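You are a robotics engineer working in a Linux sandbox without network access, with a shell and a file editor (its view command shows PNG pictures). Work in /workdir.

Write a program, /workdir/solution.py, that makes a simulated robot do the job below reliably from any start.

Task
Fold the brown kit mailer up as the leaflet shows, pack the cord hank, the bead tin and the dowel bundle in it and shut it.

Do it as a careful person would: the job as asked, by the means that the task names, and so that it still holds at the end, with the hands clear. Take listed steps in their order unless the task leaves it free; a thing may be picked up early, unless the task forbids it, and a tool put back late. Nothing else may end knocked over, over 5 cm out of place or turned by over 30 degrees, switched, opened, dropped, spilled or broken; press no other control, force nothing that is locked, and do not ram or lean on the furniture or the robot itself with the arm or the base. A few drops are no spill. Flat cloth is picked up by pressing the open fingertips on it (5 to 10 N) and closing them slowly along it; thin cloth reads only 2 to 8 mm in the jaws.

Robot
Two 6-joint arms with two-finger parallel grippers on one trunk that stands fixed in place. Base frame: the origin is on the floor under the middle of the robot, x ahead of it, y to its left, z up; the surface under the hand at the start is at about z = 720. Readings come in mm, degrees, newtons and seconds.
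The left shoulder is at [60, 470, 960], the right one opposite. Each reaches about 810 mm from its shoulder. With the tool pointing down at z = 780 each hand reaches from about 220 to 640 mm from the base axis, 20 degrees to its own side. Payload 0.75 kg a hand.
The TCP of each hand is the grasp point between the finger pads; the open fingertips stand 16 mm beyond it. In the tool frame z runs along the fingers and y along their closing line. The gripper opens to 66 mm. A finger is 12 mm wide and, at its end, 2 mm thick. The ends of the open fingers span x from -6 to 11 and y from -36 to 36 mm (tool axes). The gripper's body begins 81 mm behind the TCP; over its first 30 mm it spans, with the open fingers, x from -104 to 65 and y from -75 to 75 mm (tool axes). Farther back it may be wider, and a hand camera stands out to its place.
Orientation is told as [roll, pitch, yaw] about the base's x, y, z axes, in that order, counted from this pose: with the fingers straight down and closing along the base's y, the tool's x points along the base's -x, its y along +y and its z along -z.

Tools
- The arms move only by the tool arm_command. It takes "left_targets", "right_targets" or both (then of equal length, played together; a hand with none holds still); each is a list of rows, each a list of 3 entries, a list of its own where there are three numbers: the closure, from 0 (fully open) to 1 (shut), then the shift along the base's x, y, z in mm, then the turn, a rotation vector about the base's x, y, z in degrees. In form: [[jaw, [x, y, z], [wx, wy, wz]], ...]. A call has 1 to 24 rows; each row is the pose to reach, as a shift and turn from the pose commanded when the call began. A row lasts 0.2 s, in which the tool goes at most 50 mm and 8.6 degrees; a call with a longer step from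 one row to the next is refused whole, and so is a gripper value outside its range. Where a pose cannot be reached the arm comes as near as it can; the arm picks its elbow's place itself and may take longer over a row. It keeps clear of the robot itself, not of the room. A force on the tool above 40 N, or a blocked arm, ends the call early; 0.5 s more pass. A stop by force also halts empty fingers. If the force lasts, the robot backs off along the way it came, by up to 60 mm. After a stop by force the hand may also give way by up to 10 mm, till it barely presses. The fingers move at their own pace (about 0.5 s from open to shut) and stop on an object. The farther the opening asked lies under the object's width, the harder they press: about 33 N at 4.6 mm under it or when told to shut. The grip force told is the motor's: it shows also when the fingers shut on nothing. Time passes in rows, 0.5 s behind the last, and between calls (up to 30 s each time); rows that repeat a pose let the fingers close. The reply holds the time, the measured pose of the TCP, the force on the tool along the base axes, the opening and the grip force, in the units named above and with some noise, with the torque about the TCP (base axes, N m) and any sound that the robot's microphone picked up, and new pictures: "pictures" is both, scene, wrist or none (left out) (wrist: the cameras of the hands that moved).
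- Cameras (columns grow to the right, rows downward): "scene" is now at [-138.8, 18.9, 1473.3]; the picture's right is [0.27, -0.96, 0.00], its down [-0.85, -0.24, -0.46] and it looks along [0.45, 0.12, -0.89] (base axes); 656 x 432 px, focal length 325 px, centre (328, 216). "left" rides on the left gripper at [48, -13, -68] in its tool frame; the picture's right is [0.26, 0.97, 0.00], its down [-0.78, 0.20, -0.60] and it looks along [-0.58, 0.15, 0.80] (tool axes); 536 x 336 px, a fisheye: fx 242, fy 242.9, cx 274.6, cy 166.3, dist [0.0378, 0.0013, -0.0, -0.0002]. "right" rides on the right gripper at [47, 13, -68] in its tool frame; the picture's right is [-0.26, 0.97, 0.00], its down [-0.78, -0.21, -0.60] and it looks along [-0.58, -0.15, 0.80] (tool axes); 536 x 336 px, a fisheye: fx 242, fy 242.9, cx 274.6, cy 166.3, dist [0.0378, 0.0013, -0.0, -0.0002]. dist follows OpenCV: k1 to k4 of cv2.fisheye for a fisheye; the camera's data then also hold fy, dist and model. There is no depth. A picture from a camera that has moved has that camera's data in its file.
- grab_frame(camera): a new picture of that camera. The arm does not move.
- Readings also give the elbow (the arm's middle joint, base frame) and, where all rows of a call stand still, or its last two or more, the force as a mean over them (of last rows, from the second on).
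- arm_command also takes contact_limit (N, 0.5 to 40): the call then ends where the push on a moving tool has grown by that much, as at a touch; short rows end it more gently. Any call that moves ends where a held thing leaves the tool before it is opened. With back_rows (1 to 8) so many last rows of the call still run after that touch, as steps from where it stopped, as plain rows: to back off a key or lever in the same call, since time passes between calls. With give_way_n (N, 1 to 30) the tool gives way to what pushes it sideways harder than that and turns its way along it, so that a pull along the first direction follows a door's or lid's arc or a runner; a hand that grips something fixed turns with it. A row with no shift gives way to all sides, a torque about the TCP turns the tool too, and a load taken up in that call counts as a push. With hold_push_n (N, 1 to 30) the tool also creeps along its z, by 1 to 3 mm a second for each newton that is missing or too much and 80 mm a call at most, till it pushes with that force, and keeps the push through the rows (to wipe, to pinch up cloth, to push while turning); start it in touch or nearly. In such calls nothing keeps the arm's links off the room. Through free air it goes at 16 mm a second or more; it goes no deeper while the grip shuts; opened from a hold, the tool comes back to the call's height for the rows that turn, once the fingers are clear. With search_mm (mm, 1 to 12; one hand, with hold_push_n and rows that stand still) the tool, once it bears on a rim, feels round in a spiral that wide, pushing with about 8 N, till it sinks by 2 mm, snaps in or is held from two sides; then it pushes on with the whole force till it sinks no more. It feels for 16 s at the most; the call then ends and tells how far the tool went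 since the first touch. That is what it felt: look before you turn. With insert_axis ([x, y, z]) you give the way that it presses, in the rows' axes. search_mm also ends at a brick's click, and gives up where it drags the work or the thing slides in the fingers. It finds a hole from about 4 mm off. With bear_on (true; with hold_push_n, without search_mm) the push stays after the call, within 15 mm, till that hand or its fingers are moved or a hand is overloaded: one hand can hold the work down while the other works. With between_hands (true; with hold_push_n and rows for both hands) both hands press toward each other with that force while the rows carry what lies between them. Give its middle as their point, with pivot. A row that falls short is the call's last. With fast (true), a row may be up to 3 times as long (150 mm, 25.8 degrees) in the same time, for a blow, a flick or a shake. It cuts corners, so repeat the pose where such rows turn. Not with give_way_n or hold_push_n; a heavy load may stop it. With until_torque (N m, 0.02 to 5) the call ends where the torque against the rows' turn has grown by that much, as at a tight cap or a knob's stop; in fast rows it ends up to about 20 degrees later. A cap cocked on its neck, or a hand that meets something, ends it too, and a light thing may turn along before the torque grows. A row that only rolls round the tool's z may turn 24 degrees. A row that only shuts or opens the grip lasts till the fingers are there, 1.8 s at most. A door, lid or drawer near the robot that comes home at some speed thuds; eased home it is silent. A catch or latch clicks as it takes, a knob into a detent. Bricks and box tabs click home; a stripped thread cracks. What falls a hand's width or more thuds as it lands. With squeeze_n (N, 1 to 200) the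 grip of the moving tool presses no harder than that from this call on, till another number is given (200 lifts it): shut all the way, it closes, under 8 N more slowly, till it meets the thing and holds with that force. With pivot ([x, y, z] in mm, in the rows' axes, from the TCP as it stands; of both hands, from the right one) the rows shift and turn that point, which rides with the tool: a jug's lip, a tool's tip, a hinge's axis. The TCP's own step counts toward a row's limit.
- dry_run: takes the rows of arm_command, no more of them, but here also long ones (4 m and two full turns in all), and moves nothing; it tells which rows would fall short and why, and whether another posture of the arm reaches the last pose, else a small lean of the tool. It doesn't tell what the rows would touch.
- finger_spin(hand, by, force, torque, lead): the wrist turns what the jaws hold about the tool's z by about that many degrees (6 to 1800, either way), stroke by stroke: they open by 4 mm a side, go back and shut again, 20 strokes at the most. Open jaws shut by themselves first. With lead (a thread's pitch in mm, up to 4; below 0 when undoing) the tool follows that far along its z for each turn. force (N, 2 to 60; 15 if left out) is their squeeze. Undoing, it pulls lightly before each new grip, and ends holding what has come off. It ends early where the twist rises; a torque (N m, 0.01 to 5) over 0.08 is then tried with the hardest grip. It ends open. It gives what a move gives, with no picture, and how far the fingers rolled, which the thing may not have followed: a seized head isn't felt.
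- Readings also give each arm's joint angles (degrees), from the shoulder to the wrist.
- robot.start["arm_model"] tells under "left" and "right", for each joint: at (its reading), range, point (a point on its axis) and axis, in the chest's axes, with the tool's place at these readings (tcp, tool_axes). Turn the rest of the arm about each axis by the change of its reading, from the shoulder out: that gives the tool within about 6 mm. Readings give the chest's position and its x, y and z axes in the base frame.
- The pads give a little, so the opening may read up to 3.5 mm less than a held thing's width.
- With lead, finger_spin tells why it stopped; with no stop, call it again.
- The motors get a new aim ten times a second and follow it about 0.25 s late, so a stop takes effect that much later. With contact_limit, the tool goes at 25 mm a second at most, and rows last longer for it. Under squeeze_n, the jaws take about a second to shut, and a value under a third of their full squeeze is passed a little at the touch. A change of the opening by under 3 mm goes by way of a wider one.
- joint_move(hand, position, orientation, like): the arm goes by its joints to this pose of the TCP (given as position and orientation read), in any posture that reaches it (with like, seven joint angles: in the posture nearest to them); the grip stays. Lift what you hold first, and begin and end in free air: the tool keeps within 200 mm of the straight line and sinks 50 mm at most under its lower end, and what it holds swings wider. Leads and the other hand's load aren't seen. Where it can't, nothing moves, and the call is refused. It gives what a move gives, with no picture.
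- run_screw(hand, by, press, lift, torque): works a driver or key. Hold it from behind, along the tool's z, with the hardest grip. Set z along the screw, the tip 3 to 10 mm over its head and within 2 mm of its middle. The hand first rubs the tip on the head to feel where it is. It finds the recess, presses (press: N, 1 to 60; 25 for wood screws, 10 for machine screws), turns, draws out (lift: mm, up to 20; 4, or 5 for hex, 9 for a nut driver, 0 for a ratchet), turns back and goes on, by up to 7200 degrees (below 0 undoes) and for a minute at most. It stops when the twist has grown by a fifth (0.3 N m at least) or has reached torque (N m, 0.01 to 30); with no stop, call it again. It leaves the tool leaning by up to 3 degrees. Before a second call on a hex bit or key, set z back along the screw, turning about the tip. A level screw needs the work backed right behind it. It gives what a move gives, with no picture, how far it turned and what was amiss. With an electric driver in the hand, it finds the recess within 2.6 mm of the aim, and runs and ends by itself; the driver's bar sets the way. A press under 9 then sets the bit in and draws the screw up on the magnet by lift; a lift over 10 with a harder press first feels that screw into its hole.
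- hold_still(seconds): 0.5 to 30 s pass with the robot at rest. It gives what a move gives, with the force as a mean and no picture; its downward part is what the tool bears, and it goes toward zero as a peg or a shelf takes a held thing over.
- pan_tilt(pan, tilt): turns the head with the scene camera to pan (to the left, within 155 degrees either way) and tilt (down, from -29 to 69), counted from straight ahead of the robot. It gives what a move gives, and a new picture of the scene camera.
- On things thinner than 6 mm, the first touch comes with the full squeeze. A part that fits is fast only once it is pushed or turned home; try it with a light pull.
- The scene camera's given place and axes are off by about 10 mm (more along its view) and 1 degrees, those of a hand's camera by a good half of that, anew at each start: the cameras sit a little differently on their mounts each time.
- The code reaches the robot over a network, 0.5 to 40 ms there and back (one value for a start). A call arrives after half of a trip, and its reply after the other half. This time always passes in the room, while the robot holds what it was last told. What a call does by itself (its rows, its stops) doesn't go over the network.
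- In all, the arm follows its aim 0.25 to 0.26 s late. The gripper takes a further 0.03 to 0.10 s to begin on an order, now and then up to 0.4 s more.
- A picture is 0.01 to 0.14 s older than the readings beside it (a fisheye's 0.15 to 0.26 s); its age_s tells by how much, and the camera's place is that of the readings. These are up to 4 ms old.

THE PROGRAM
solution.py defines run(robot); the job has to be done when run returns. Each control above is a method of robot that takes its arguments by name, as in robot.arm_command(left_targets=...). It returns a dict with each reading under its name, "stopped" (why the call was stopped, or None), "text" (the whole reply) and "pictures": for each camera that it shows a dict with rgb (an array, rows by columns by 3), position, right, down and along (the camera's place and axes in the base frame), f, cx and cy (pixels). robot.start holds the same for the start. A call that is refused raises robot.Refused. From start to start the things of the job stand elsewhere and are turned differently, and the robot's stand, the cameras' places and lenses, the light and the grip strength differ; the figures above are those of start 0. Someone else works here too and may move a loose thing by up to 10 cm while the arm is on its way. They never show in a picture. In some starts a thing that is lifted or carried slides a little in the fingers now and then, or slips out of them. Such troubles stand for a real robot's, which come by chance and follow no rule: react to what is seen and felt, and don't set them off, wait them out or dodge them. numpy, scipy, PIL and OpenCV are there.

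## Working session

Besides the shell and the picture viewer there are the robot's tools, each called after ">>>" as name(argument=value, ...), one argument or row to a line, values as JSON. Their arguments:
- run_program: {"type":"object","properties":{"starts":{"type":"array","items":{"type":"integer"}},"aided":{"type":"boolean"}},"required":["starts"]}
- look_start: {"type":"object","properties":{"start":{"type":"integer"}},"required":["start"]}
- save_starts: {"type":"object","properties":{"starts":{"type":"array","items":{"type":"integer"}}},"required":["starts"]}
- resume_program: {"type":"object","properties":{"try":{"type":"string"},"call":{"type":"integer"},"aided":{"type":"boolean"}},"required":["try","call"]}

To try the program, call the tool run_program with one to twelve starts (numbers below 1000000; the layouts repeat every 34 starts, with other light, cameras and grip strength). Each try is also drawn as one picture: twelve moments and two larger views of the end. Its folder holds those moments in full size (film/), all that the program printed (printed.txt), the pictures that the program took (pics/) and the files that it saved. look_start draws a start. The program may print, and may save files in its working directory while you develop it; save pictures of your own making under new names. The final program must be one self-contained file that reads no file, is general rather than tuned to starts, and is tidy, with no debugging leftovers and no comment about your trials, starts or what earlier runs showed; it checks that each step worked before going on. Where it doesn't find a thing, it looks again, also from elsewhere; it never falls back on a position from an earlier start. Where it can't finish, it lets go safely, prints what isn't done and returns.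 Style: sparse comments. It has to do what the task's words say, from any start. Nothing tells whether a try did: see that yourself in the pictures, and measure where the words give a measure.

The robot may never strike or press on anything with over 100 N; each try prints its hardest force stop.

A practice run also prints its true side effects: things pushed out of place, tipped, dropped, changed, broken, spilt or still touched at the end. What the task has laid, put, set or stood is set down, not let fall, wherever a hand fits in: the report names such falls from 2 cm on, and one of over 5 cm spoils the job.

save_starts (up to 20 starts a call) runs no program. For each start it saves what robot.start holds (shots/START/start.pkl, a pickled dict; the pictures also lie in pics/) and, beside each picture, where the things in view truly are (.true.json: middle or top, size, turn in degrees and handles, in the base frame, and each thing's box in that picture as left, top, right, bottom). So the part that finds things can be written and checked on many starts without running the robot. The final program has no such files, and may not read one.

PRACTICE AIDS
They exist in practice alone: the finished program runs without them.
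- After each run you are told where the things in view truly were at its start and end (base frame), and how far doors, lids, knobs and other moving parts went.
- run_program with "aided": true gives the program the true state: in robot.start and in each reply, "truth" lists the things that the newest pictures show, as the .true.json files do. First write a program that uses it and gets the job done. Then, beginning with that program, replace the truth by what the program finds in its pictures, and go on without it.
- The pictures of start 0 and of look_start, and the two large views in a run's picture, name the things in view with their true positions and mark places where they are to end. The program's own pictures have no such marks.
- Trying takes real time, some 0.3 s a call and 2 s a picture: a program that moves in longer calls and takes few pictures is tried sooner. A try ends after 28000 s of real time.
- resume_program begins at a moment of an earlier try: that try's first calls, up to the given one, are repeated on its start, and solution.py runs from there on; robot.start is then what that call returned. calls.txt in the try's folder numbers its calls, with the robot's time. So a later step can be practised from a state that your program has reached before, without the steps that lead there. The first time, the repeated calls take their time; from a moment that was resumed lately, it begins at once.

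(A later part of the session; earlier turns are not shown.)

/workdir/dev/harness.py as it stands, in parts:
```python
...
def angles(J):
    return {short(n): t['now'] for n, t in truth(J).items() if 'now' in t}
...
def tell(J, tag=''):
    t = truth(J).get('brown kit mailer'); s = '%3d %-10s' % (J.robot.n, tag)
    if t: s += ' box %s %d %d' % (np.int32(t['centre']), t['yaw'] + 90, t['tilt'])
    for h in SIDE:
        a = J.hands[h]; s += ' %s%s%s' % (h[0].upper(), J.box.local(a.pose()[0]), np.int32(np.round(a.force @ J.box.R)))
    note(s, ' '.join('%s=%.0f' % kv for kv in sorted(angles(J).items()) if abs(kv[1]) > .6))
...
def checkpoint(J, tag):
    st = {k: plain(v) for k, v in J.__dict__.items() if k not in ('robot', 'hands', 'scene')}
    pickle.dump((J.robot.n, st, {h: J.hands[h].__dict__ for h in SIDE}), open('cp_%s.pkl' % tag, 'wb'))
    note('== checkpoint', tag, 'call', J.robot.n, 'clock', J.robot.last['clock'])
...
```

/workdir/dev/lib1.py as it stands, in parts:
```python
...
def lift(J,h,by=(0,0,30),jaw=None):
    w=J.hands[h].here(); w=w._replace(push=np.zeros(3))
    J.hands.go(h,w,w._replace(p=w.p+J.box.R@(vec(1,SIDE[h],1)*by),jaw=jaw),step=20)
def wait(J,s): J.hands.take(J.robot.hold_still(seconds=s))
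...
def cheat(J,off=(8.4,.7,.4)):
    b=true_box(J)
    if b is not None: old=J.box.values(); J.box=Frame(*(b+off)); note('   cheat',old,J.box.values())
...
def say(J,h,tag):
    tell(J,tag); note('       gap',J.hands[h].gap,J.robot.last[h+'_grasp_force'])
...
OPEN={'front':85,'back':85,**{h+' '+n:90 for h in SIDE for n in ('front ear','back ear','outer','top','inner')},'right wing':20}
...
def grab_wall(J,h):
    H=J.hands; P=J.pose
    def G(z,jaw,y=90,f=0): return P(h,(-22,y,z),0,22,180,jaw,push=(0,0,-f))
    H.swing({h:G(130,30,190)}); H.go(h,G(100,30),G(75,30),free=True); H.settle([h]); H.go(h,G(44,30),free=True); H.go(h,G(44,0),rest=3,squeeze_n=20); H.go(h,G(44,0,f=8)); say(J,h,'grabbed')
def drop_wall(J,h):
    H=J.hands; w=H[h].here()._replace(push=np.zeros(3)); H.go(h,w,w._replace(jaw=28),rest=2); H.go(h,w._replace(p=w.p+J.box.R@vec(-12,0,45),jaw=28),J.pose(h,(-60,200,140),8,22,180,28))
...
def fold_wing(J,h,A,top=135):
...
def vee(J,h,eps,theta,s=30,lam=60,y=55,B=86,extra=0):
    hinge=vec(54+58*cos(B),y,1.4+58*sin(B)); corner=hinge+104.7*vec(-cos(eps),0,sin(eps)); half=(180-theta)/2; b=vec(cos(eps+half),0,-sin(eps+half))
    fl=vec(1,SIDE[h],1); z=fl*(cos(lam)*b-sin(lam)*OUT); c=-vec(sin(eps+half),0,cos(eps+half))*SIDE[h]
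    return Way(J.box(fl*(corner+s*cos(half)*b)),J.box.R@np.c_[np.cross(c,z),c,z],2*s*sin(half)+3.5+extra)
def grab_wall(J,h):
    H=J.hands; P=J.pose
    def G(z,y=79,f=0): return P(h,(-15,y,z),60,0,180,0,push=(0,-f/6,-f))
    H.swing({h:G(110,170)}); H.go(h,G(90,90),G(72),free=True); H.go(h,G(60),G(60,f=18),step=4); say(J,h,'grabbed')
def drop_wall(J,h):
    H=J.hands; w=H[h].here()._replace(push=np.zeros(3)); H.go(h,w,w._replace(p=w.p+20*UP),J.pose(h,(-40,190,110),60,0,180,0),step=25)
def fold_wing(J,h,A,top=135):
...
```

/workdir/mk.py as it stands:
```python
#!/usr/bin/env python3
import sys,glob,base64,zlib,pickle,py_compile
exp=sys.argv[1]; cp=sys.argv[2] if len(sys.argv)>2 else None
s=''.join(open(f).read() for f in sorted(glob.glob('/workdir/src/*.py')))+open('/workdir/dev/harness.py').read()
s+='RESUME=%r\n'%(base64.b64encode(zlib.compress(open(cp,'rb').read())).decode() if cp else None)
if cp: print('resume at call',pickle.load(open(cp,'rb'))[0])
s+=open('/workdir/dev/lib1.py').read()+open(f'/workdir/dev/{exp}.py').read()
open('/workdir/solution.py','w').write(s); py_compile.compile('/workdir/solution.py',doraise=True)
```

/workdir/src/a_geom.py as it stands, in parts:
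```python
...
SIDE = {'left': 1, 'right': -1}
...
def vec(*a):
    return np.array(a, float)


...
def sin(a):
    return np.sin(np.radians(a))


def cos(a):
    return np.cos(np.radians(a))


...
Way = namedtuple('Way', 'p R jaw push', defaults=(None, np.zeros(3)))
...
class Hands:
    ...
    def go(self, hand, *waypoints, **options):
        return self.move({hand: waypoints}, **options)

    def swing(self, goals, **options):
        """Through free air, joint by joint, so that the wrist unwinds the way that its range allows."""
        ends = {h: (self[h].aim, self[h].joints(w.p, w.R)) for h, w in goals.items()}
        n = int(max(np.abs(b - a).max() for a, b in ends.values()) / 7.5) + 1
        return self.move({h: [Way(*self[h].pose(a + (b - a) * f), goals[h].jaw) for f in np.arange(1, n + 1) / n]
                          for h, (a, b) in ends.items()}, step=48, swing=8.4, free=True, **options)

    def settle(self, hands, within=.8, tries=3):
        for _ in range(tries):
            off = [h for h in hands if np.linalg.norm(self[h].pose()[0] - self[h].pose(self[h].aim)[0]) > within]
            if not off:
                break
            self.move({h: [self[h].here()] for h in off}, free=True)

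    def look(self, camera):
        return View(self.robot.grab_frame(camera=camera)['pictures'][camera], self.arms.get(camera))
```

```bash
cd /workdir; for f in x8 x9 x11 x12 x20 x22 x23 x24; do echo "--- $f"; cat dev/$f.py; done; cat dev/o.sh; cat dev/dry.py
```

```text
--- x8
def main(J):
    H=J.hands; h='right'; P=J.pose
    H.move({'left':[P('left',(120,120,90),35,jaw=0)],h:[P(h,(150,140,70),6,jaw=56)]},free=True)
    hold(J,'left',(165,40),35,f=13)
    a=pry(J,h,(176,82),(0,1),50,(6,0,0),42)
    lift(J,h,(0,12,8)); lift(J,'left',(0,10,50)); tell(J,'pried')
    def S(y,z): return P(h,(176,y,z),45,0,-180,60,finger=OUT)
    H.move({'left':[P('left',(60,120,110),30,0,-90),P('left',(-10,70,60),40,10,-180)],h:[P(h,(150,160,130),25,0,-90,60),S(145,40)]},free=True)
    hold(J,'left',(-10,50),40,10,-180,f=17)
    H.go(h,S(143,12),free=True); H.go(h,S(140,5),free=True); tell(J,'beside')
    checkpoint(J,'wing')
    H.go(h,S(125,4),S(114,4),step=5); tell(J,'under')
    def B(b,y=None):
        n=vec(sin(b),0,-cos(b)); roll=-180+atan2(sin(b),cos(b)*sin(45))
        return P(h,vec(54+122*cos(b),np.interp(b,[2,20],[114,88]),122*sin(b))+np.interp(b,[0,30],[0,3])*n,45,0,roll,60,finger=n+vec(0,1e-3,0))
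    for part in ((6,12,20),(30,45),(60,75,90)):
        H.go(h,*[B(b) for b in part],step=15); tell(J,'b%d'%part[-1])
    wait(J,3); H.go(h,B(70),B(50),step=20); tell(J,'back')
    lift(J,'left',(0,15,25)); hold(J,'left',(-5,155),35,0,-180,f=20)
    for part in ((65,80,95),(110,125),(140,152)):
        H.go(h,*[B(b) for b in part],step=15); tell(J,'b%d'%part[-1])
    wait(J,10); tell(J,'dwelt')
    H.go(h,*[B(b) for b in (135,120,105,90,80)],step=25); tell(J,'back')
    lift(J,h,(0,70,70)); lift(J,'left',(0,40,60)); tell(J,'free')
    checkpoint(J,'back')
--- x9
def main(J):
    H=J.hands; h='right'; P=J.pose; o='left'
    lift(J,o,(0,10,25))
    H.swing({h:P(h,(-77,130,70),6,0,0,56)})
    hold(J,o,(-22,20),40,5,-180,f=15)
    a=pry(J,h,(-77,90),(0,1),49,(6,0,0),45,f=6)
    if not a: return
    lift(J,h,(0,12,8)); tell(J,'pried')
    ear=h+' front ear'
    def B(b,jaw=0,back=0,f=0,e=None):
        e=np.interp(b,[10,80],[42,25]) if e is None else e
        return pinch(J,h,ear,(-88,112),{'front':b,ear:e},(0,-.65,-.75),jaw,f*vec(sin(b),0,cos(b)),back)
    def S(y,z): return P(h,(-88,y,z),48,0,0,30,finger=OUT)
    H.go(h,S(155,35),S(152,10),free=True); H.go(h,S(146,4),free=True); tell(J,'beside')
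    H.go(h,S(118,4),B(0,30),B(0),step=8,squeeze_n=15); wait(J,.6); tell(J,'pinched'); note(H[h].gap,J.robot.last['right_grasp_force'])
    for part in ((8,15,22),(35,50),(65,80)):
        H.go(h,*[B(b,f=4*min(1,b/15)) for b in part],step=10); tell(J,'b%d'%part[-1]); note('     ',J.box.local(B(part[-1]).p))
    wait(J,3); H.go(h,B(60),B(45,e=20),B(45,30,e=20),B(45,30,45,e=20),step=20); tell(J,'out')
    lift(J,o,(0,15,25)); hold(J,o,(12,120),42,5,-180,f=18)
    def G(b,r=46,o=3,f=4):
        return P(h,(-54-r*cos(b)-o*sin(b),-45,1.4+r*sin(b)-o*cos(b)),20,np.interp(b,[70,130],[4,14]),-90,0,push=f*vec(sin(b),0,cos(b)))
    H.go(h,P(h,(-100,100,80),25,4,-90,0),P(h,(-108,-45,66),20,4,-90,0),P(h,(-106,-45,28),20,4,-90,0),free=True); tell(J,'behind')
    checkpoint(J,'behind')
    for part in ((50,70,85),(100,115,130),(140,150),(158,)):
        H.go(h,*[G(b) for b in part],step=12); tell(J,'b%d'%part[-1])
    wait(J,8); tell(J,'dwelt')
    H.go(h,*[G(b,f=0) for b in (135,120,105,90,75)],step=25); tell(J,'back')
    lift(J,h,(0,0,45)); lift(J,'left',(0,20,50)); tell(J,'free')
    checkpoint(J,'front')
--- x11
def ears(J,h):
    H=J.hands; P=J.pose; o=OTHER[h]
    H.swing({h:P(h,(60,200,70),50,15,-180,0),o:P(o,(0,190,70),35,0,-180,0)})
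    hold(J,o,(0,165),35,0,-180,f=14)
    for s,pitch,x0 in ((1,15,80),(-1,0,-76)):
        def E(e,f=1.5): return P(h,(s*(54-35*sin(e)+3*cos(e)),90+35*cos(e)+3*sin(e),25),50,pitch,-180,push=f*vec(-s*cos(e),-sin(e),0))
        H.go(h,P(h,(x0,170,40),50,pitch,-180),P(h,(x0,125,25),50,pitch,-180),free=True)
        H.go(h,*[E(e) for e in range(0,91,18)],step=15); tell(J,'ear90')
        H.go(h,*[E(e) for e in (110,128,145)],step=15); wait(J,3); tell(J,'ear145')
        H.go(h,*[E(e,0) for e in (120,95,70)],P(h,(s*15,170,45),50,pitch,-180),step=25); tell(J,'out')
    lift(J,o,(0,25,50))
def main(J):
    cheat(J)
    ears(J,'right'); cheat(J); ears(J,'left')
    tell(J,'done'); checkpoint(J,'ears')
--- x12
def nudge(J,h):
    H=J.hands; P=J.pose
    for s,pitch in ((1,-5),(-1,5)):
        def N(x,y=78,f=0): return P(h,(s*x,y,38),50,pitch,-180,push=(-s*f,0,0))
        H.go(h,N(40,160),N(88,130),N(85),free=True)
        H.go(h,N(53,f=2),step=8); tell(J,'nudged'); H.go(h,N(75),N(75,130),step=25)
def main(J):
    H=J.hands; P=J.pose; h='right'; o='left'
    cheat(J)
    H.swing({h:P(h,(20,190,70),50,0,-180,0),o:P(o,(0,190,70),35,0,-180,0)})
    hold(J,o,(0,165),35,0,-180,f=15)
    nudge(J,h)
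    H.swing({h:P(h,(0,215,70),6,0,0,56)})
    a=pry(J,h,(0,155),(0,1),58,(6,0,0),72,f=8)
    lift(J,h,(0,14,8)); lift(J,o,(0,25,110)); tell(J,'pried')
    H.swing({o:P(o,(-5,70,130),15,10,180),h:P(h,(0,235,70),45,0,0,0)})
    hold(J,o,(-5,30),15,10,180,f=15,high=90)
    H.go(h,P(h,(0,215,8),45,0,0),free=True); tell(J,'beside')
    checkpoint(J,'side0')
--- x20
def main(J):
    H=J.hands; P=J.pose
    H.move({'left':[P('left',(-10,200,140),10,10,180)],'right':[P('right',(-10,190,140),8,10,0)]},free=True); cheat(J)
    side_wall(J,'left')
    H.swing({h:P(h,(-60,280,200),10,0,0,66) for h in SIDE}); snap(J,'box','scene')
    checkpoint(J,'box')
--- x22
def main(J):
    H=J.hands; P=J.pose; h='left'; cheat(J)
    def D(z,d=0): return P(h,(0,87,z),8,22,0,0,push=(0,0,-d))
    H.go(h,D(100),D(70),free=True); H.settle([h])
    H.go(h,D(63,8),D(63,15),D(63,21),step=3,rest=4); say(J,h,'top')
    H.go(h,D(62),D(100)); tell(J,'up'); H.swing({h:P(h,(-60,280,200),10,0,0,66)}); cheat(J)
    pack(J,'bead tin','left',(22,35),180,-3,25); cheat(J)
    pack(J,'dowel bundle','right',(-15,0),90,5,3); cheat(J)
    snap(J,'packed','scene'); checkpoint(J,'packed')
    A=dict(OPEN,back=84)
    grab_wall(J,'right'); fold_tuck(J,'left',A); fold_wing(J,'left',A); drop_wall(J,'right'); cheat(J)
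    grab_wall(J,'left'); fold_wing(J,'right',A); drop_wall(J,'left')
    H.swing({h:P(h,(-60,280,200),10,0,0,66) for h in SIDE}); snap(J,'flaps','scene'); cheat(J); tell(J,'flaps'); checkpoint(J,'flaps')
--- x23
def main(J):
    H=J.hands; P=J.pose; h='left'; cheat(J)
    A=dict(OPEN,back=84)
    grab_wall(J,'right'); fold_tuck(J,'left',A); fold_wing(J,'left',A); drop_wall(J,'right'); cheat(J)
    grab_wall(J,'left'); fold_wing(J,'right',A); drop_wall(J,'left')
    H.swing({h:P(h,(-60,280,200),10,0,0,66) for h in SIDE}); snap(J,'flaps','scene'); cheat(J); tell(J,'flaps'); checkpoint(J,'flaps')
    h='left'; B=angles(J).get('B',86)
    w=vee(J,h,180-B,75,extra=14,B=B); H.swing({h:w._replace(p=w.p-90*w.R[:,2])}); H.go(h,w._replace(p=w.p-35*w.R[:,2]),free=True); H.settle([h]); H.go(h,w); tell(J,'vee')
    for e,t in ((85,105),(70,108),(55,108),(42,110),(32,110),(19,110)):
        H.go(h,vee(J,h,e,t,B=89),step=10); say(J,h,'e%d'%e)
    checkpoint(J,'vee')
    def L(e,pitch,jaw,f=0,lean=45): return P(h,(55-72*cos(e)+1.4*sin(e),55,60+72*sin(e)+1.4*cos(e)),lean,pitch,90,jaw,push=(0,0,-f),finger=vec(1,0,0))
    def L(e,pitch,jaw,f=0):
        w=vee(J,h,55-pitch,110); w=w._replace(jaw=jaw); p=J.box(vec(55-74*cos(e)+1.4*sin(e),55*SIDE[h],60+74*sin(e)+1.4*cos(e)))
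        return Way(p-w.R[:,1]*np.sign(w.R[:,1]@J.box.R[:,0])*jaw/2,w.R,jaw,vec(0,0,-f))
    for a in ((19,25,50,1),(16,10,64,2),(8,0,64,3),(0,0,64,5),(0,0,64,12)):
        H.go(h,L(*a),step=8); say(J,h,'L%d'%a[0])
    wait(J,3); H.go(h,L(0,0,64),L(25,0,64),step=10); lift(J,h,(0,120,60)); tell(J,'off'); wait(J,10); H.look('scene'); tell(J,'later'); checkpoint(J,'shut')
--- x24
def main(J):
    H=J.hands; P=J.pose; h='left'; cheat(J)
    B=91
    w=vee(J,h,35,68,extra=12,B=B); H.swing({h:w._replace(p=w.p-70*w.R[:,2]+10*UP)}); H.go(h,w._replace(p=w.p-30*w.R[:,2]+5*UP),free=True); H.settle([h]); H.go(h,w); tell(J,'vee')
    for e,t in ((38,90),(36,110),(28,110),(19,110)):
        H.go(h,vee(J,h,e,t,B=91),step=10); say(J,h,'e%d'%e)
    checkpoint(J,'vee')
    def L(e,pitch,jaw,f=0):
        w=vee(J,h,55-pitch,110); w=w._replace(jaw=jaw); p=J.box(vec(53-74*cos(e)+1.4*sin(e),55*SIDE[h],60+74*sin(e)+1.4*cos(e)))
        return Way(p-w.R[:,1]*np.sign(w.R[:,1]@J.box.R[:,0])*jaw/2,w.R,jaw,vec(0,0,-f))
    for a in ((18,25,50,1),(15,10,64,2),(8,0,64,3),(0,0,64,5),(0,0,64,12),(0,0,64,18)):
        H.go(h,L(*a),step=8); say(J,h,'L%d'%a[0])
    wait(J,3); H.go(h,L(0,0,64),L(25,0,64),step=10); lift(J,h,(0,120,60)); tell(J,'off'); wait(J,10); H.look('scene'); tell(J,'later'); checkpoint(J,'shut')
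#!/bin/bash
# compact view of the last run's notes
d=$(ls -d /workdir/runs/* | tail -1); [ -n "$2" ] && d=$(ls -d /workdir/runs/$2_*)
sed -E "s/ [lr](${1:-XX})=-?[0-9]+//g; s/ +/ /g" $d/out.txt | cut -c1-200; date +%H:%M
# offline pass of an experiment: ideal arms, no contact; reports reach problems and hand clearances
import sys,pickle,re
src=open('/workdir/solution.py').read(); G={'__name__':'dry'}; exec(compile(src,'solution.py','exec'),G)
import numpy as np
from scipy.spatial.transform import Rotation
M={}; exec(open('/workdir/dev/model.py').read(),M)
st=pickle.load(open('/workdir/shots/14/start.pkl','rb'))
class R:
    Refused=Exception
    def __init__(s): s.start=dict(st); s.J=None; s.r=dict(st); s.clock=0; s.worst=(1e9,)
    def arm_command(s,**kw):
        J=s.J; n=0
        for h in ('left','right'):
            a=J.hands[h]; q=a.aim; p,Rm=G['forward'](h,q)
            s.r[h+'_position']=p; s.r[h+'_orientation']=Rotation.from_matrix(Rm@G['DOWN']).as_euler('xyz',degrees=True)
            if h+'_targets' in kw: s.r[h+'_finger_gap']=66*(1-kw[h+'_targets'][-1][0]); n=len(kw[h+'_targets'])
        s.clock+=.5+.2*n
        C=[np.vstack(list(M['cloud'](h,J.hands[h].here()).values())) for h in ('left','right')]
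        d=M['cKDTree'](C[0]).query(C[1])[0].min()
        if d<25: print('call',J.robot.n+1,'hands %.0f apart'%d)
        return dict(s.r,stopped=None,text='clock',clock=s.clock,truth=None,pictures={})
    def hold_still(s,seconds): s.clock+=seconds; return dict(s.r,stopped=None,text='clock',clock=s.clock,pictures={})
r=R(); out=[]
G['note']=lambda *a: out.append(' '.join(map(str,a))); G['checkpoint']=G['snap']=lambda *a: None
J=r.J=G['begin'](r)
try: G['main'](J); print('dry run ok, %.0f s'%r.clock)
except Exception:
    import traceback; print('\n'.join(out[-2:])); print(traceback.format_exc()[-900:])
```

```bash
cd /workdir; cat dev/model.py; dev/o.sh 'BE|FE|I|O|T' 60 | grep -v gap | tail -60; ls runs/060_start14 runs/061_start14
```

```text
import glob, pickle
exec(''.join(open(f).read() for f in sorted(glob.glob('/workdir/src/*.py'))))
from scipy.spatial import cKDTree, ConvexHull
np.set_printoptions(precision=1, suppress=True, linewidth=200)
def note(*a): print(*a)
def loft(secs):
    "secs: (z,x0,x1,y0,y1)"
    return np.array([(x,y,z) for z,x0,x1,y0,y1 in secs for x in (x0,x1) for y in (y0,y1)],float)
def parts(hand,gap):
    g=gap/2; out={}
    for s,n in ((1,'f+'),(-1,'f-')):
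        out[n]=loft([(15.6,-1.2,8.3,s*(g-.4),s*(g+1.1)),(-30,-17,19,s*(g+3.6),s*(g+17.3))])
        out['r'+n[1]]=loft([(-30,-17,19,s*(g+3.6),s*(g+17.3)),(-55,-24,31,s*(g+4),s*(g+26)),(-81,-24,25,s*(g+4),s*(g+28))])
    c=-13*SIDE[hand]
    out['rail']=loft([(-81,-30,22,-75,75),(-111,-30,22,-75,75)])
    out['house']=loft([(-95,-104,0,-26,26),(-142,-104,0,-26,26)])
    out['cam']=loft([(-64,40,66,c-17,c+17),(-95,20,66,c-17,c+17)])
    out['wrist']=loft([(-111,-36,36,-36,36),(-235,-36,36,-36,36)])
    return out
_c={}
def surface(V,d=4.):
    h=ConvexHull(V); P=[]
    for a,b,c in V[h.simplices]:
        n=int(max(np.linalg.norm(b-a),np.linalg.norm(c-a),np.linalg.norm(c-b))/d)+1
        i,j=np.meshgrid(np.arange(n+1),np.arange(n+1)); k=i+j<=n
        P.append(a+np.outer(i[k]/n,b-a)+np.outer(j[k]/n,c-a))
    P=np.vstack(P); _,u=np.unique(np.round(P/(d*.7)),axis=0,return_index=True)
    return np.vstack([P[u],V])
def cloud(hand,w):
    k=(hand,int(round(w.jaw or 0)))
    if k not in _c: _c[k]={n:surface(V,2.5 if n[0]=='f' else 5.) for n,V in parts(hand,k[1]).items()}
    return {n:w.p+(P-TIP)@w.R.T for n,P in _c[k].items()}
def to_panel(P,name,place):
    p,R=place; L=(P-p)@R; poly=PANELS[name][3][:,:2]
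    d=np.full(len(P),1e9); ins=np.ones(len(P),bool); e0,e1=poly[1]-poly[0],poly[2]-poly[1]; sg=np.sign(e0[0]*e1[1]-e0[1]*e1[0])
    for a,b in zip(poly,np.roll(poly,-1,0)):
        t=b-a; u=np.clip((L[:,:2]-a)@t/(t@t),0,1); d=np.minimum(d,np.linalg.norm(L[:,:2]-a-u[:,None]*t,axis=1))
        ins&=sg*(t[0]*(L[:,1]-a[1])-t[1]*(L[:,0]-a[0]))>=0
    d[ins]=0
    return np.hypot(d,np.maximum(np.abs(L[:,2]-1.4)-1.4,0))
class FakeArm(Arm):
    def __init__(s,n): s.name,s.side,s.offset=n,SIDE[n],np.zeros(6)
class FakeJob(Job):
    def __init__(s,box): s.box=box; s.hands={h:FakeArm(h) for h in SIDE}
def check(J,ways,angles={},lim=10,tag=''):
    "ways: hand->Way (base frame)"
    pl=folded(angles); C={h:cloud(h,w) for h,w in ways.items()}; s=tag
    for h,w in ways.items():
        s+=' |%s m%.0f'%(h[0],J.hands[h].margin(w.p,w.R))
        for n,P in C[h].items():
            L=J.box.local(P)
            if n[0]!='f' and L[:,2].min()<lim+10: s+=' %s/table %.0f'%(n,L[:,2].min())
            deck=np.hypot(np.maximum(P[:,0]-150,0),np.maximum(P[:,2]-895,0)).min()
            if deck<25: s+=' %s/deck %.0f'%(n,deck)
            for k in PANELS:
                if abs(pl[k][1][2,2]-1)<1e-6 and abs(pl[k][0][2])<1e-6: continue
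                d=to_panel(L,k,pl[k]).min()
                if d<lim: s+=' %s/%s %.0f'%(n,k.replace('left ','l').replace('right ','r').replace(' ',''),d)
    if len(C)==2:
        A,B=(np.vstack(list(c.values())) for c in C.values()); s+=' |hh %.0f'%cKDTree(A).query(B)[0].min()
    print(s)
def draw(J,ways,angles={},size=330,k=.62,extra=()):
    pl=folded(angles); faces=[]
    for n,(p,R) in pl.items(): faces.append((p+PANELS[n][3]@R.T,(110,160,200)))
    for h,w in ways.items():
        for n,V in parts(h,w.jaw or 0).items():
            V=J.box.local(w.p+(V-TIP)@w.R.T)
            for t in ConvexHull(V).simplices: faces.append((V[t],(200,120,90) if h=='left' else (90,110,210)))
    ims=[]
    for r,u,o in (((0,-1,0),(0,0,1),.85),((1,0,0),(0,0,1),.85),((0,-1,0),(1,0,0),.58)):
        r,u=vec(*r),vec(*u); f=np.cross(u,r); im=np.full((size,size,3),255,np.uint8)
        for V,c in sorted(faces,key=lambda a:-(a[0]@f).mean()):
            px=np.int32(np.c_[size/2+k*V@r,size*o-k*V@u]*16); n=unit(np.cross(V[1]-V[0],V[2]-V[0])+1e-9)
            cv2.fillPoly(im,[px],[int(x*(.6+.4*abs(n@unit(f+.4*r-.6*u)))) for x in c],cv2.LINE_AA,4)
            if c[2]==200: cv2.polylines(im,[px],True,(20,60,90),1,cv2.LINE_AA,4)
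        ims.append(im)
    return np.hstack(ims)
def gaps(J,h,w,angles,skip=()):
    "smallest clearance and what it is between; skip: (part prefix, panel substring)"
    pl=folded(angles); best=(99,'')
    for n,P in cloud(h,w).items():
        L=J.box.local(P[::2])
        if n[0]!='f': best=min(best,(L[:,2].min()-3,n+'/table'))
        for k in PANELS:
            if abs(pl[k][1][2,2]-1)<1e-6 and abs(pl[k][0][2])<1e-6: continue
            if any(n.startswith(a) and b in k for a,b in skip): continue
            c=pl[k][0]+pl[k][1]@PANELS[k][3].mean(0)
            if np.linalg.norm(L-c,axis=1).min()>130: continue
            best=min(best,(to_panel(L,k,pl[k]).min(),n+'/'+k))
    return best
def rank(J,h,make,options,skip=(),top=6,other=None):
    "make(option) -> list of (Way, angles)"
    res=[]; T=cKDTree(np.vstack(list(cloud(OTHER[h],other).values()))) if other else None
    for o in options:
        seq=make(*o); q=np.array([J.hands[h].joints(w.p,w.R) for w,_ in seq])
        m=min((q-JOINT_LOW).min(),(JOINT_HIGH-q).min())
        if m<4 or (len(q)>1 and np.abs(np.diff(q,axis=0)).max()>100): continue
        g=min(gaps(J,h,w,a,skip)+(i,) for i,(w,a) in enumerate(seq))
        if T: g=min(g,min((T.query(np.vstack(list(cloud(h,w).values())))[0].min()-8,'hand',i) for i,(w,a) in enumerate(seq)))
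        res.append((round(g[0],1),round(m),o,g[1:]))
    for r in sorted(res,reverse=True)[:top]: print('  ',r)
20:38
runs/060_start14:
calls.txt
cp_flaps.pkl
cp_shut.pkl
cp_vee.pkl
film
film.png
log.pkl
out.txt
pics
printed.txt
s_338_flaps_scene.pkl
s_338_flaps_scene.png
solution.py

runs/061_start14:
calls.txt
cp_shut.pkl
cp_vee.pkl
film
film.png
log.pkl
out.txt
pics
printed.txt
solution.pyls: cannot access '/workdir/runs/60_*': No such file or directory
sed: can't read /out.txt: No such file or directory
```

```bash
cd /workdir; dev/o.sh 'BE|FE|I|O|T' 060 | grep -v gap | tail -60
```

```text
 cheat [417.4 8.7 3.4] [417.4 8.7 3.4]
290 grabbed box [415 8 722] 1 0 L[-58.5 276.1 212.3][ 2 -1 -2] R[-52.9 25.2 42.7][-1 -3 22] B=84 F=84
297 pinched box [415 8 722] 1 0 L[ 75.6 60.7 193.6][-5 3 3] R[-53.2 25.5 42.7][-1 -2 21] F=84 Lid=2 Tuck=-3
298 t45 box [416 8 721] 1 0 L[ 47.8 60.1 189. ][ 6 -6 -1] R[-53.1 25.5 42.7][ 0 -1 21] F=84 Lid=6 Tuck=35
299 t90 box [416 8 721] 1 0 L[ 36.9 60. 168.6][ 0 -4 7] R[-53.1 25.6 42.7][ 0 -1 22] F=84 Lid=5 Tuck=82
300 t135 box [416 9 721] 1 0 L[ 46.1 60.7 144.4][-5 1 7] R[-53. 25.6 42.7][-1 -3 22] F=84 Lid=3 Tuck=130
302 back box [416 9 721] 1 0 L[ 38.2 60.7 173.9][-1 -5 -1] R[-53.1 25.8 42.6][ 0 0 21] F=84 Lid=5 Tuck=72
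304 off box [416 9 722] 1 0 L[ 20. 131.4 177.8][ 6 -4 -8] R[-53. 25.8 42.6][-1 -2 21] B=84 F=84
308 w20 box [415 9 725] 1 4 L[ 35.7 121.9 109.8][10 -2 -8] R[-53.6 26. 42.4][-1 -2 22] B=88 F=87 lW=34
309 w45 box [415 9 725] 1 4 L[ 24.7 112.8 111.8][10 -2 -8] R[-53.7 26. 42.4][-1 -2 20] B=88 F=87 lW=52
310 w90 box [415 9 724] 1 2 L[ 24.9 84.4 114. ][-7 6 4] R[-52.5 25.8 42.5][ 1 1 18] B=88 F=87 Lid=-1 Tuck=72 lW=92
311 w125 box [415 9 722] 1 0 L[ 37.6 66. 111.7][-6 7 4] R[-52.2 25.6 42.5][ 0 0 18] B=88 F=85 Lid=-4 Tuck=72 lW=128
312 w135 box [415 9 722] 1 0 L[ 41.2 59.9 111.5][-8 6 4] R[-52.2 25.6 42.5][ 0 0 18] B=88 F=85 Lid=-4 Tuck=72 lW=141
314 off box [415 9 722] 1 0 L[ 46.1 153.6 111.5][ 6 -4 -7] R[-52.2 25.6 42.4][ 0 0 18] B=88 F=85 lW=80
 cheat [417.4 8.7 3.4] [423.4 9.7 1.4]
324 grabbed box [421 6 722] 3 0 L[-53.5 -29. 45.3][ 1 2 23] R[ -58.4 -171.8 136.1][ 4 3 -4] B=88 F=85
327 w20 box [421 6 722] 3 1 L[-53.7 -29.2 45.2][ 0 1 23] R[ 35.6 -120.4 110.5][10 2 -7] B=88 F=85 rW=47
328 w45 box [421 6 722] 3 1 L[-53.9 -29.3 45. ][ 0 2 24] R[ 24.3 -110.8 111.5][10 2 -7] B=88 F=85 rW=64
329 w90 box [421 6 721] 3 0 L[-53.2 -29.2 45.1][ 1 0 20] R[ 25.3 -83.5 115.7][-7 -6 4] B=88 F=85 Lid=-2 Tuck=72 rW=98
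330 w125 box [421 6 721] 3 0 L[-53.1 -29.2 45.1][ 0 0 21] R[ 36. -63.6 114.1][-8 -5 4] B=88 F=85 Lid=-3 Tuck=72 rW=133
331 w135 box [421 6 721] 3 0 L[-53.1 -29.2 45.1][ 0 1 21] R[ 42.4 -59.3 113.8][-9 -6 3] B=88 F=85 Lid=-4 Tuck=72 rW=145
333 off box [422 6 722] 3 0 L[-53.1 -29.2 45.1][ 0 1 22] R[ 48.1 -153.6 110.9][ 7 3 -7] B=88 F=85 rW=83
 cheat [423.4 9.7 1.4] [430.4 6.7 3.4]
338 flaps box [422 6 721] 3 0 L[-51.4 282.1 202. ][ 2 -2 -6] R[ -83.4 -268.4 200.5][ 9 2 -1] lW=80 rW=83
== checkpoint flaps call 338 clock 583.2
345 vee box [422 6 721] 3 0 L[ 48.3 52.2 159.7][-2 1 2] R[ -84.6 -269.3 200.9][ 5 2 -1] B=88 F=85 Lid=-1 Tuck=72 lW=80 rW=83
346 e85 box [421 6 721] 4 0 L[ 32.7 54.5 150.4][10 -7 -2] R[ -84.7 -269.3 200.9][ 6 2 -2] B=88 F=85 Lid=9 Tuck=96 lW=80 rW=83
347 e70 box [415 6 721] 5 0 L[ 12.3 57.4 142. ][10 -6 -4] R[ -84.8 -269.3 201. ][ 5 2 -2] B=91 F=85 Lid=10 Tuck=115 lW=80 rW=82
348 e55 box [414 6 722] 5 0 L[ -6.6 57.1 132.8][ 8 -5 0] R[ -84.8 -269.3 201.1][ 4 2 -2] B=91 F=85 Lid=22 Tuck=117 lW=80 rW=82
349 e42 box [397 10 721] -5 0 L[-17.4 56.8 121.4][ 3 -3 2] R[ -85.3 -269.2 201.2][ 5 3 -2] B=91 F=85 Lid=26 Tuck=129 lW=82 rW=82
350 e32 box [397 9 721] -5 0 L[-20.5 56.1 115.3][ 1 0 16] R[ -85.4 -269.2 201.3][ 4 1 -1] B=91 F=85 Lid=30 Tuck=132 lW=83 rW=83
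351 e19 box [398 7 722] -6 0 L[-22.5 50.1 116.5][-7 9 36] R[ -85.4 -269.2 201.3][5 2 0] B=91 F=85 Lid=32 Tuck=133 lW=85 rW=84
== checkpoint vee call 351 clock 601.9
352 L19 box [399 9 721] -7 0 L[-38.6 57.1 85.3][ 2 0 -3] R[ -85.5 -269.3 201.4][ 4 2 -1] B=91 F=85 Lid=59 Tuck=115 lW=88 rW=88
353 L16 box [398 10 721] -7 0 L[-47.4 59.7 86.5][-1 1 -1] R[ -85.6 -269.3 201.4][ 5 1 -1] B=91 F=85 Lid=63 Tuck=87 lW=88 rW=88
354 L8 box [398 10 721] -6 0 L[-50.7 61.7 78.2][-4 3 7] R[ -85.6 -269.3 201.5][ 4 2 -1] B=91 F=85 Lid=76 Tuck=74 lW=89 rW=89
355 L0 box [398 10 721] -6 0 L[-49.5 60.6 71.6][-2 2 12] R[ -85.6 -269.3 201.5][ 3 1 -2] B=91 F=85 Lid=82 Tuck=54 lW=89 rW=89
356 L0 box [398 10 721] -6 0 L[-50.4 60. 69.4][-2 2 17] R[ -85.7 -269.4 201.5][3 2 0] B=91 F=85 Lid=84 Tuck=41 lW=89 rW=89
359 off box [398 11 721] -7 0 L[-47.3 177.3 157.4][ 7 -4 -7] R[ -85.4 -269.5 201.9][ 2 2 -1] B=91 F=85 Lid=54 Tuck=68 lW=88
361 later box [398 11 721] -7 0 L[-48.9 177.6 158.1][ 5 -3 -6] R[ -85.5 -269.5 202.3][ 2 1 -1] B=91 F=85 Lid=54 Tuck=68 lW=88
== checkpoint shut call 361 clock 625.6
20:38
```

View /workdir/runs/060_start14/s_338_flaps_scene.png

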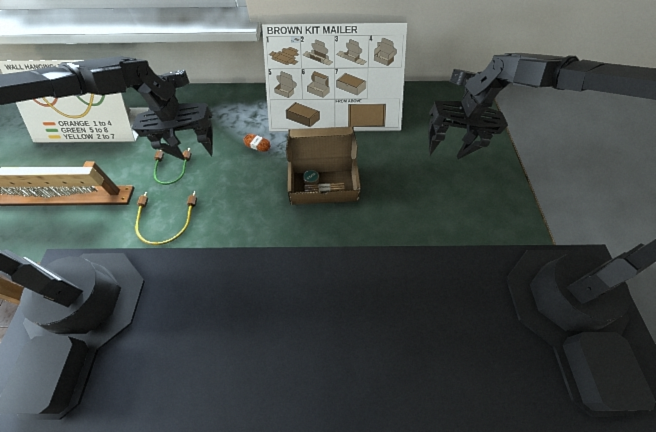

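View /workdir/start0/pics/000_scene.png

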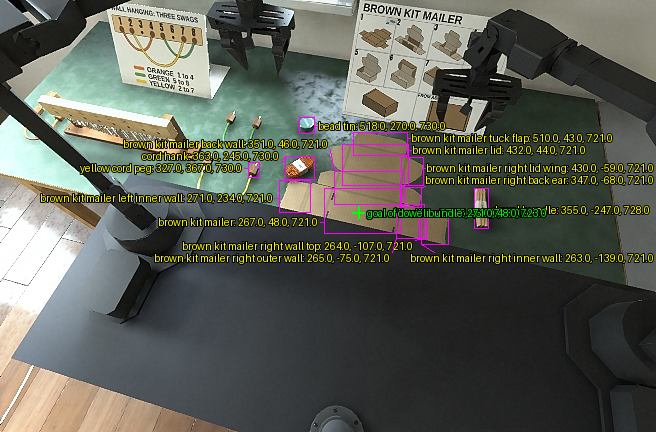

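```bash
cd /workdir; cat > dev/x25.py <<'E'
def main(J):
    H=J.hands; P=J.pose; h='left'; cheat(J)
    A=dict(OPEN,back=86)
    grab_wall(J,'right'); fold_wing(J,'left',A,150); drop_wall(J,'right'); cheat(J)
    grab_wall(J,'left'); fold_wing(J,'right',A,148); drop_wall(J,'left')
    H.swing({h:P(h,(-60,280,200),10,0,0,66) for h in SIDE}); H.look('scene'); cheat(J); tell(J,'flaps'); checkpoint(J,'flaps')
    h='left'; B=angles(J).get('B',88)
    w=vee(J,h,180-B,75,extra=14,B=B); H.swing({h:w._replace(p=w.p-90*w.R[:,2])}); H.go(h,w._replace(p=w.p-35*w.R[:,2]),free=True); H.settle([h]); H.go(h,w); tell(J,'vee')
    for e,t in ((85,105),(70,108),(55,108),(42,110),(32,110),(19,110)):
        H.go(h,vee(J,h,e,t,B=90),step=10); say(J,h,'e%d'%e)
    checkpoint(J,'vee')
    def L(e,pitch,jaw,f=0):
        w=vee(J,h,55-pitch,110); w=w._replace(jaw=jaw); p=J.box(vec(54-74*cos(e)+1.4*sin(e),55*SIDE[h],60+74*sin(e)+1.4*cos(e)))
        return Way(p-w.R[:,1]*np.sign(w.R[:,1]@J.box.R[:,0])*jaw/2,w.R,jaw,vec(0,0,-f))
    for a in ((19,25,50,1),(16,10,64,2),(8,0,64,3),(0,0,64,5),(0,0,64,12)):
        H.go(h,L(*a),step=8); say(J,h,'L%d'%a[0])
    wait(J,3); H.go(h,L(0,0,64),L(25,0,64),step=10); lift(J,h,(0,120,60)); tell(J,'off'); wait(J,10); H.look('scene'); tell(J,'later'); checkpoint(J,'shut')
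E
./mk.py x25 runs/060_start14/cp_flaps.pkl
```

```text
resume at call 338
```

>>> resume_program(
  try="060_start14",
  call=338,
  aided=true,
)

```text
start 14: the program ran to its end; ended at 695 s after 67 calls; force stops 0; side effects: none; picture: runs/062_start14/film.png
truly, at the start (base frame, mm): brown kit mailer middle [343.0, 16.0, 721.0], turned -91.0 degrees; cord hank middle [587.0, 211.0, 730.0], turned -115.0 degrees; brown kit mailer inside top [347.0, 16.0, 723.0], turned -91.0 degrees; bead tin middle [462.0, 215.0, 730.0], turned 17.0 degrees; dowel bundle middle [479.0, -205.0, 728.0], turned -31.0 degrees; brown kit mailer right back ear middle [423.0, -99.0, 721.0], turned to 0.0 degrees (shut 90.0, open 0.0); brown kit mailer right outer wall middle [341.0, -107.0, 721.0], turned to -0.0 degrees (shut 90.0, open 0.0); brown kit mailer right wall top middle [340.0, -139.0, 721.0], turned to 0.0 degrees (shut 90.0, open 0.0); brown kit mailer right inner wall middle [339.0, -171.0, 721.0], turned to 0.0 degrees (shut 90.0, open 0.0); brown kit mailer right lid wing middle [506.0, -91.0, 721.0], turned to 0.0 degrees (shut 90.0, open 0.0); brown kit mailer back wall middle [427.0, 14.0, 721.0], turned to -0.0 degrees (shut 90.0, open 0.0); brown kit mailer right front ear middle [259.0, -96.0, 721.0], turned to -0.0 degrees (shut 90.0, open 0.0); brown kit mailer left wall top middle [347.0, 171.0, 721.0], turned to 0.0 degrees (shut 90.0, open 0.0); brown kit mailer left inner wall middle [347.0, 202.0, 721.0], turned to 0.0 degrees (shut 90.0, open 0.0); brown kit mailer left outer wall middle [346.0, 138.0, 721.0], turned to -0.0 degrees (shut 90.0, open 0.0); brown kit mailer lid middle [508.0, 12.0, 721.0], turned to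 -0.0 degrees (shut 90.0, open 0.0)
truly, at the end (base frame, mm): brown kit mailer middle [433.0, 11.0, 721.0], turned -87.0 degrees; cord hank middle [587.0, 211.0, 730.0], turned -115.0 degrees; brown kit mailer inside top [437.0, 11.0, 723.0], turned -87.0 degrees; bead tin middle [455.0, 51.0, 733.0], turned 132.0 degrees; dowel bundle middle [418.0, 10.0, 731.0], turned 95.0 degrees; brown kit mailer left wall top middle [427.0, 101.0, 780.0], turned to 87.2 degrees (shut 90.0, open 0.0); brown kit mailer left front ear middle [395.0, 99.0, 751.0], turned to 89.4 degrees (shut 90.0, open 0.0); brown kit mailer left outer wall middle [427.0, 104.0, 751.0], turned to 89.5 degrees (shut 90.0, open 0.0); brown kit mailer left inner wall middle [428.0, 97.0, 751.0], turned to 92.1 degrees (shut 90.0, open 0.0); brown kit mailer lid middle [433.0, 11.0, 777.0], turned to 91.2 degrees (shut 90.0, open 0.0); yellow cord peg middle [377.0, 367.0, 730.0], turned -90.0 degrees; brown kit mailer front wall middle [377.0, 8.0, 750.0], turned to 85.3 degrees (shut 90.0, open 0.0); brown kit mailer tuck flap middle [382.0, 8.0, 749.0], turned to 88.2 degrees (shut 90.0, open 0.0); brown kit mailer back wall middle [486.0, 14.0, 751.0], turned to 91.3 degrees (shut 90.0, open 0.0); brown kit mailer right wall top middle [438.0, -79.0, 780.0], turned to 87.1 degrees (shut 90.0, open 0.0); brown kit mailer right front ear middle [406.0, -81.0, 751.0], turned to 89.4 degrees (shut 90.0, open 0.0)
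truly, parts that move: brown kit mailer right back ear turns from 90 (shut) to 0 (open) degrees: 0 at the start, 0 to 89.4 on the way, 89.4 at the end; brown kit mailer right outer wall turns from 90 (shut) to 0 (open) degrees: -0 at the start, -0 to 89.5 on the way, 89.5 at the end; brown kit mailer right wall top turns from 90 (shut) to 0 (open) degrees: 0 at the start, 0 to 88.1 on the way, 87.1 at the end; brown kit mailer right inner wall turns from 90 (shut) to 0 (open) degrees: 0 at the start, 0 to 91.8 on the way, 91.8 at the end; brown kit mailer right lid wing turns from 90 (shut) to 0 (open) degrees: 0 at the start, 0 to 160.6 on the way, 92.9 at the end; brown kit mailer back wall turns from 90 (shut) to 0 (open) degrees: -0 at the start, -0 to 91.3 on the way, 91.3 at the end; brown kit mailer right front ear turns from 90 (shut) to 0 (open) degrees: -0 at the start, -0 to 89.4 on the way, 89.4 at the end; brown kit mailer left wall top turns from 90 (shut) to 0 (open) degrees: 0 at the start, 0 to 88 on the way, 87.2 at the end
```

```bash
cd /workdir; dev/o.sh 'BE|FE|I|O|T' | grep -v gap | tail -60
```

```text
 cheat [430.4 6.7 3.4] [430.4 6.7 3.4]
346 grabbed box [426 6 721] 2 0 L[-50.1 281.7 204.7][ 3 -1 -4] R[-55. 28.8 45.5][ 1 -1 26] B=88 F=85
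350 w20 box [426 6 722] 2 0 L[ 25.5 117.3 104.7][ 8 -4 -8] R[-54.9 29.1 45.5][-5 -5 24] B=88 F=85 lW=80
351 w45 box [426 6 722] 2 0 L[ 15.6 109.1 106.4][ 7 -4 -7] R[-54.8 29.1 45.5][-3 -4 23] B=88 F=85 lW=80
352 w90 box [426 6 722] 2 0 L[ 21.4 84.4 111.1][-6 6 4] R[-54.8 29.1 45.5][-4 -2 22] B=88 F=85 Lid=-1 Tuck=72 lW=92
353 w125 box [426 6 722] 2 0 L[ 34.9 64.3 110. ][-7 6 4] R[-54.7 29.1 45.5][-4 -4 23] B=88 F=85 Lid=-2 Tuck=72 lW=134
354 w150 box [426 6 722] 2 0 L[ 49.7 53.2 107.8][-9 6 4] R[-54.7 29.1 45.5][-3 -3 23] B=88 F=85 Lid=-4 Tuck=72 lW=165
356 off box [426 6 722] 2 0 L[ 45.3 155.2 106.6][ 8 -3 -7] R[-54.3 29.1 45.7][-3 -4 23] B=87 F=85 lW=96
 cheat [430.4 6.7 3.4] [434.4 6.7 2.4]
366 grabbed box [428 7 722] 5 0 L[-57. -25.3 38.6][-1 2 17] R[ -59. -169.7 136. ][ 5 4 -4] B=87 F=86
369 w20 box [427 7 722] 5 0 L[-57.1 -25.4 38.6][-3 4 20] R[ 27.5 -115. 109.2][10 3 -7] B=87 F=86 rW=82
370 w45 box [427 7 722] 5 0 L[-57.1 -25.4 38.6][-3 4 20] R[ 16.3 -105.6 110.8][10 3 -7] B=87 F=86 rW=82
371 w90 box [427 7 721] 5 0 L[-57. -25.4 38.6][-1 4 18] R[ 22.3 -81.2 116. ][-7 -5 4] B=87 F=86 Lid=-2 Tuck=72 rW=95
372 w125 box [428 7 721] 5 0 L[-57. -25.3 38.6][-2 2 19] R[ 33.2 -61.6 115. ][-9 -6 4] B=87 F=86 Lid=-2 Tuck=72 rW=133
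373 w148 box [428 7 721] 5 0 L[-57. -25.4 38.6][-1 4 19] R[ 47.8 -52.7 112.5][-10 -5 4] B=87 F=86 Lid=-4 Tuck=72 rW=160
375 off box [428 7 722] 5 0 L[-57. -25.4 38.5][-1 2 18] R[ 45. -153.9 108.9][ 9 2 -7] B=87 F=86 rW=93
 cheat [434.4 6.7 2.4] [436.4 7.7 5.4]
380 flaps box [428 7 721] 5 0 L[-43.4 281.1 201. ][ 1 -1 -6] R[ -82.2 -271.8 200.3][ 9 2 -2] lW=96 rW=93
== checkpoint flaps call 380 clock 652.7
387 vee box [427 6 721] 5 0 L[ 43.1 54.5 155.3][-9 4 4] R[ -83.1 -272.4 200.9][ 6 2 -2] B=87 F=86 Tuck=72 lW=96 rW=93
388 e85 box [425 6 721] 6 0 L[ 32.4 55. 148.4][10 -6 -2] R[ -83.3 -272.5 201. ][ 7 2 -2] B=87 F=86 Lid=9 Tuck=101 lW=96 rW=93
389 e70 box [423 6 721] 6 0 L[ 12.7 56.2 140.5][ 8 -5 -2] R[ -83.4 -272.5 201.1][ 5 2 -2] B=90 F=86 Lid=14 Tuck=113 lW=96 rW=93
390 e55 box [423 7 721] 6 0 L[ -7.7 55.2 129.3][ 7 -6 -1] R[ -83.6 -272.5 200.9][ 6 2 -1] B=91 F=86 Lid=27 Tuck=115 lW=96 rW=93
391 e42 box [423 7 721] 6 0 L[-20.9 54.3 114.8][ 3 -3 0] R[ -83.6 -272.5 201. ][ 5 3 -2] B=91 F=86 Lid=40 Tuck=121 lW=96 rW=93
392 e32 box [424 8 721] 6 0 L[-31.7 55. 98.2][ 2 -2 5] R[ -83.7 -272.6 201.1][ 5 2 -1] B=91 F=86 Lid=54 Tuck=115 lW=96 rW=93
 !! 393 ['stopped in row 1 (left hand): the held thing left the tool; the commanded pose is now the measured one']
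 !! 394 ['stopped in row 2 (left hand): the held thing left the tool; the commanded pose is now the measured one']
395 e19 box [435 9 721] 3 0 L[-33.1 57.1 83.8][ 1 -1 2] R[ -83.5 -273.6 199.5][7 2 0] B=91 F=86 Lid=67 Tuck=103 lW=96 rW=93
== checkpoint vee call 395 clock 672.6
396 L19 box [435 10 721] 3 0 L[-37. 58.8 83. ][ 0 0 -5] R[ -83.6 -273.7 199.5][ 7 2 -1] B=91 F=85 Lid=67 Tuck=100 lW=96 rW=93
397 L16 box [434 11 722] 3 0 L[-42.9 59.8 87.7][ 0 0 -3] R[ -83.7 -273.8 199.4][ 6 3 -1] B=91 F=85 Lid=67 Tuck=100 lW=96 rW=93
398 L8 box [433 11 721] 3 0 L[-47.8 61.7 78.6][-4 4 6] R[ -83.8 -273.7 199.4][5 2 0] B=91 F=85 Lid=78 Tuck=97 lW=96 rW=93
399 L0 box [433 11 721] 3 0 L[-49.7 62.5 66.4][-2 4 6] R[ -84.4 -273.9 199.5][ 6 2 -1] B=91 F=85 Lid=88 Tuck=91 lW=96 rW=93
400 L0 box [433 11 721] 3 0 L[-52.5 63.6 61.9][-1 0 11] R[ -84.4 -273.9 199.5][6 2 0] B=91 F=85 Lid=91 Tuck=88 lW=96 rW=93
403 off box [433 11 721] 3 0 L[-44.1 178.8 160.7][ 6 -3 -7] R[ -84.9 -274.1 199.5][3 1 0] B=91 F=85 Lid=91 Tuck=88 lW=96
405 later box [433 11 721] 3 0 L[-45. 179.4 162. ][ 5 -3 -5] R[ -85. -274.4 199.8][ 3 1 -1] B=91 F=85 Lid=91 Tuck=88 lW=96
== checkpoint shut call 405 clock 695.2
20:42
```

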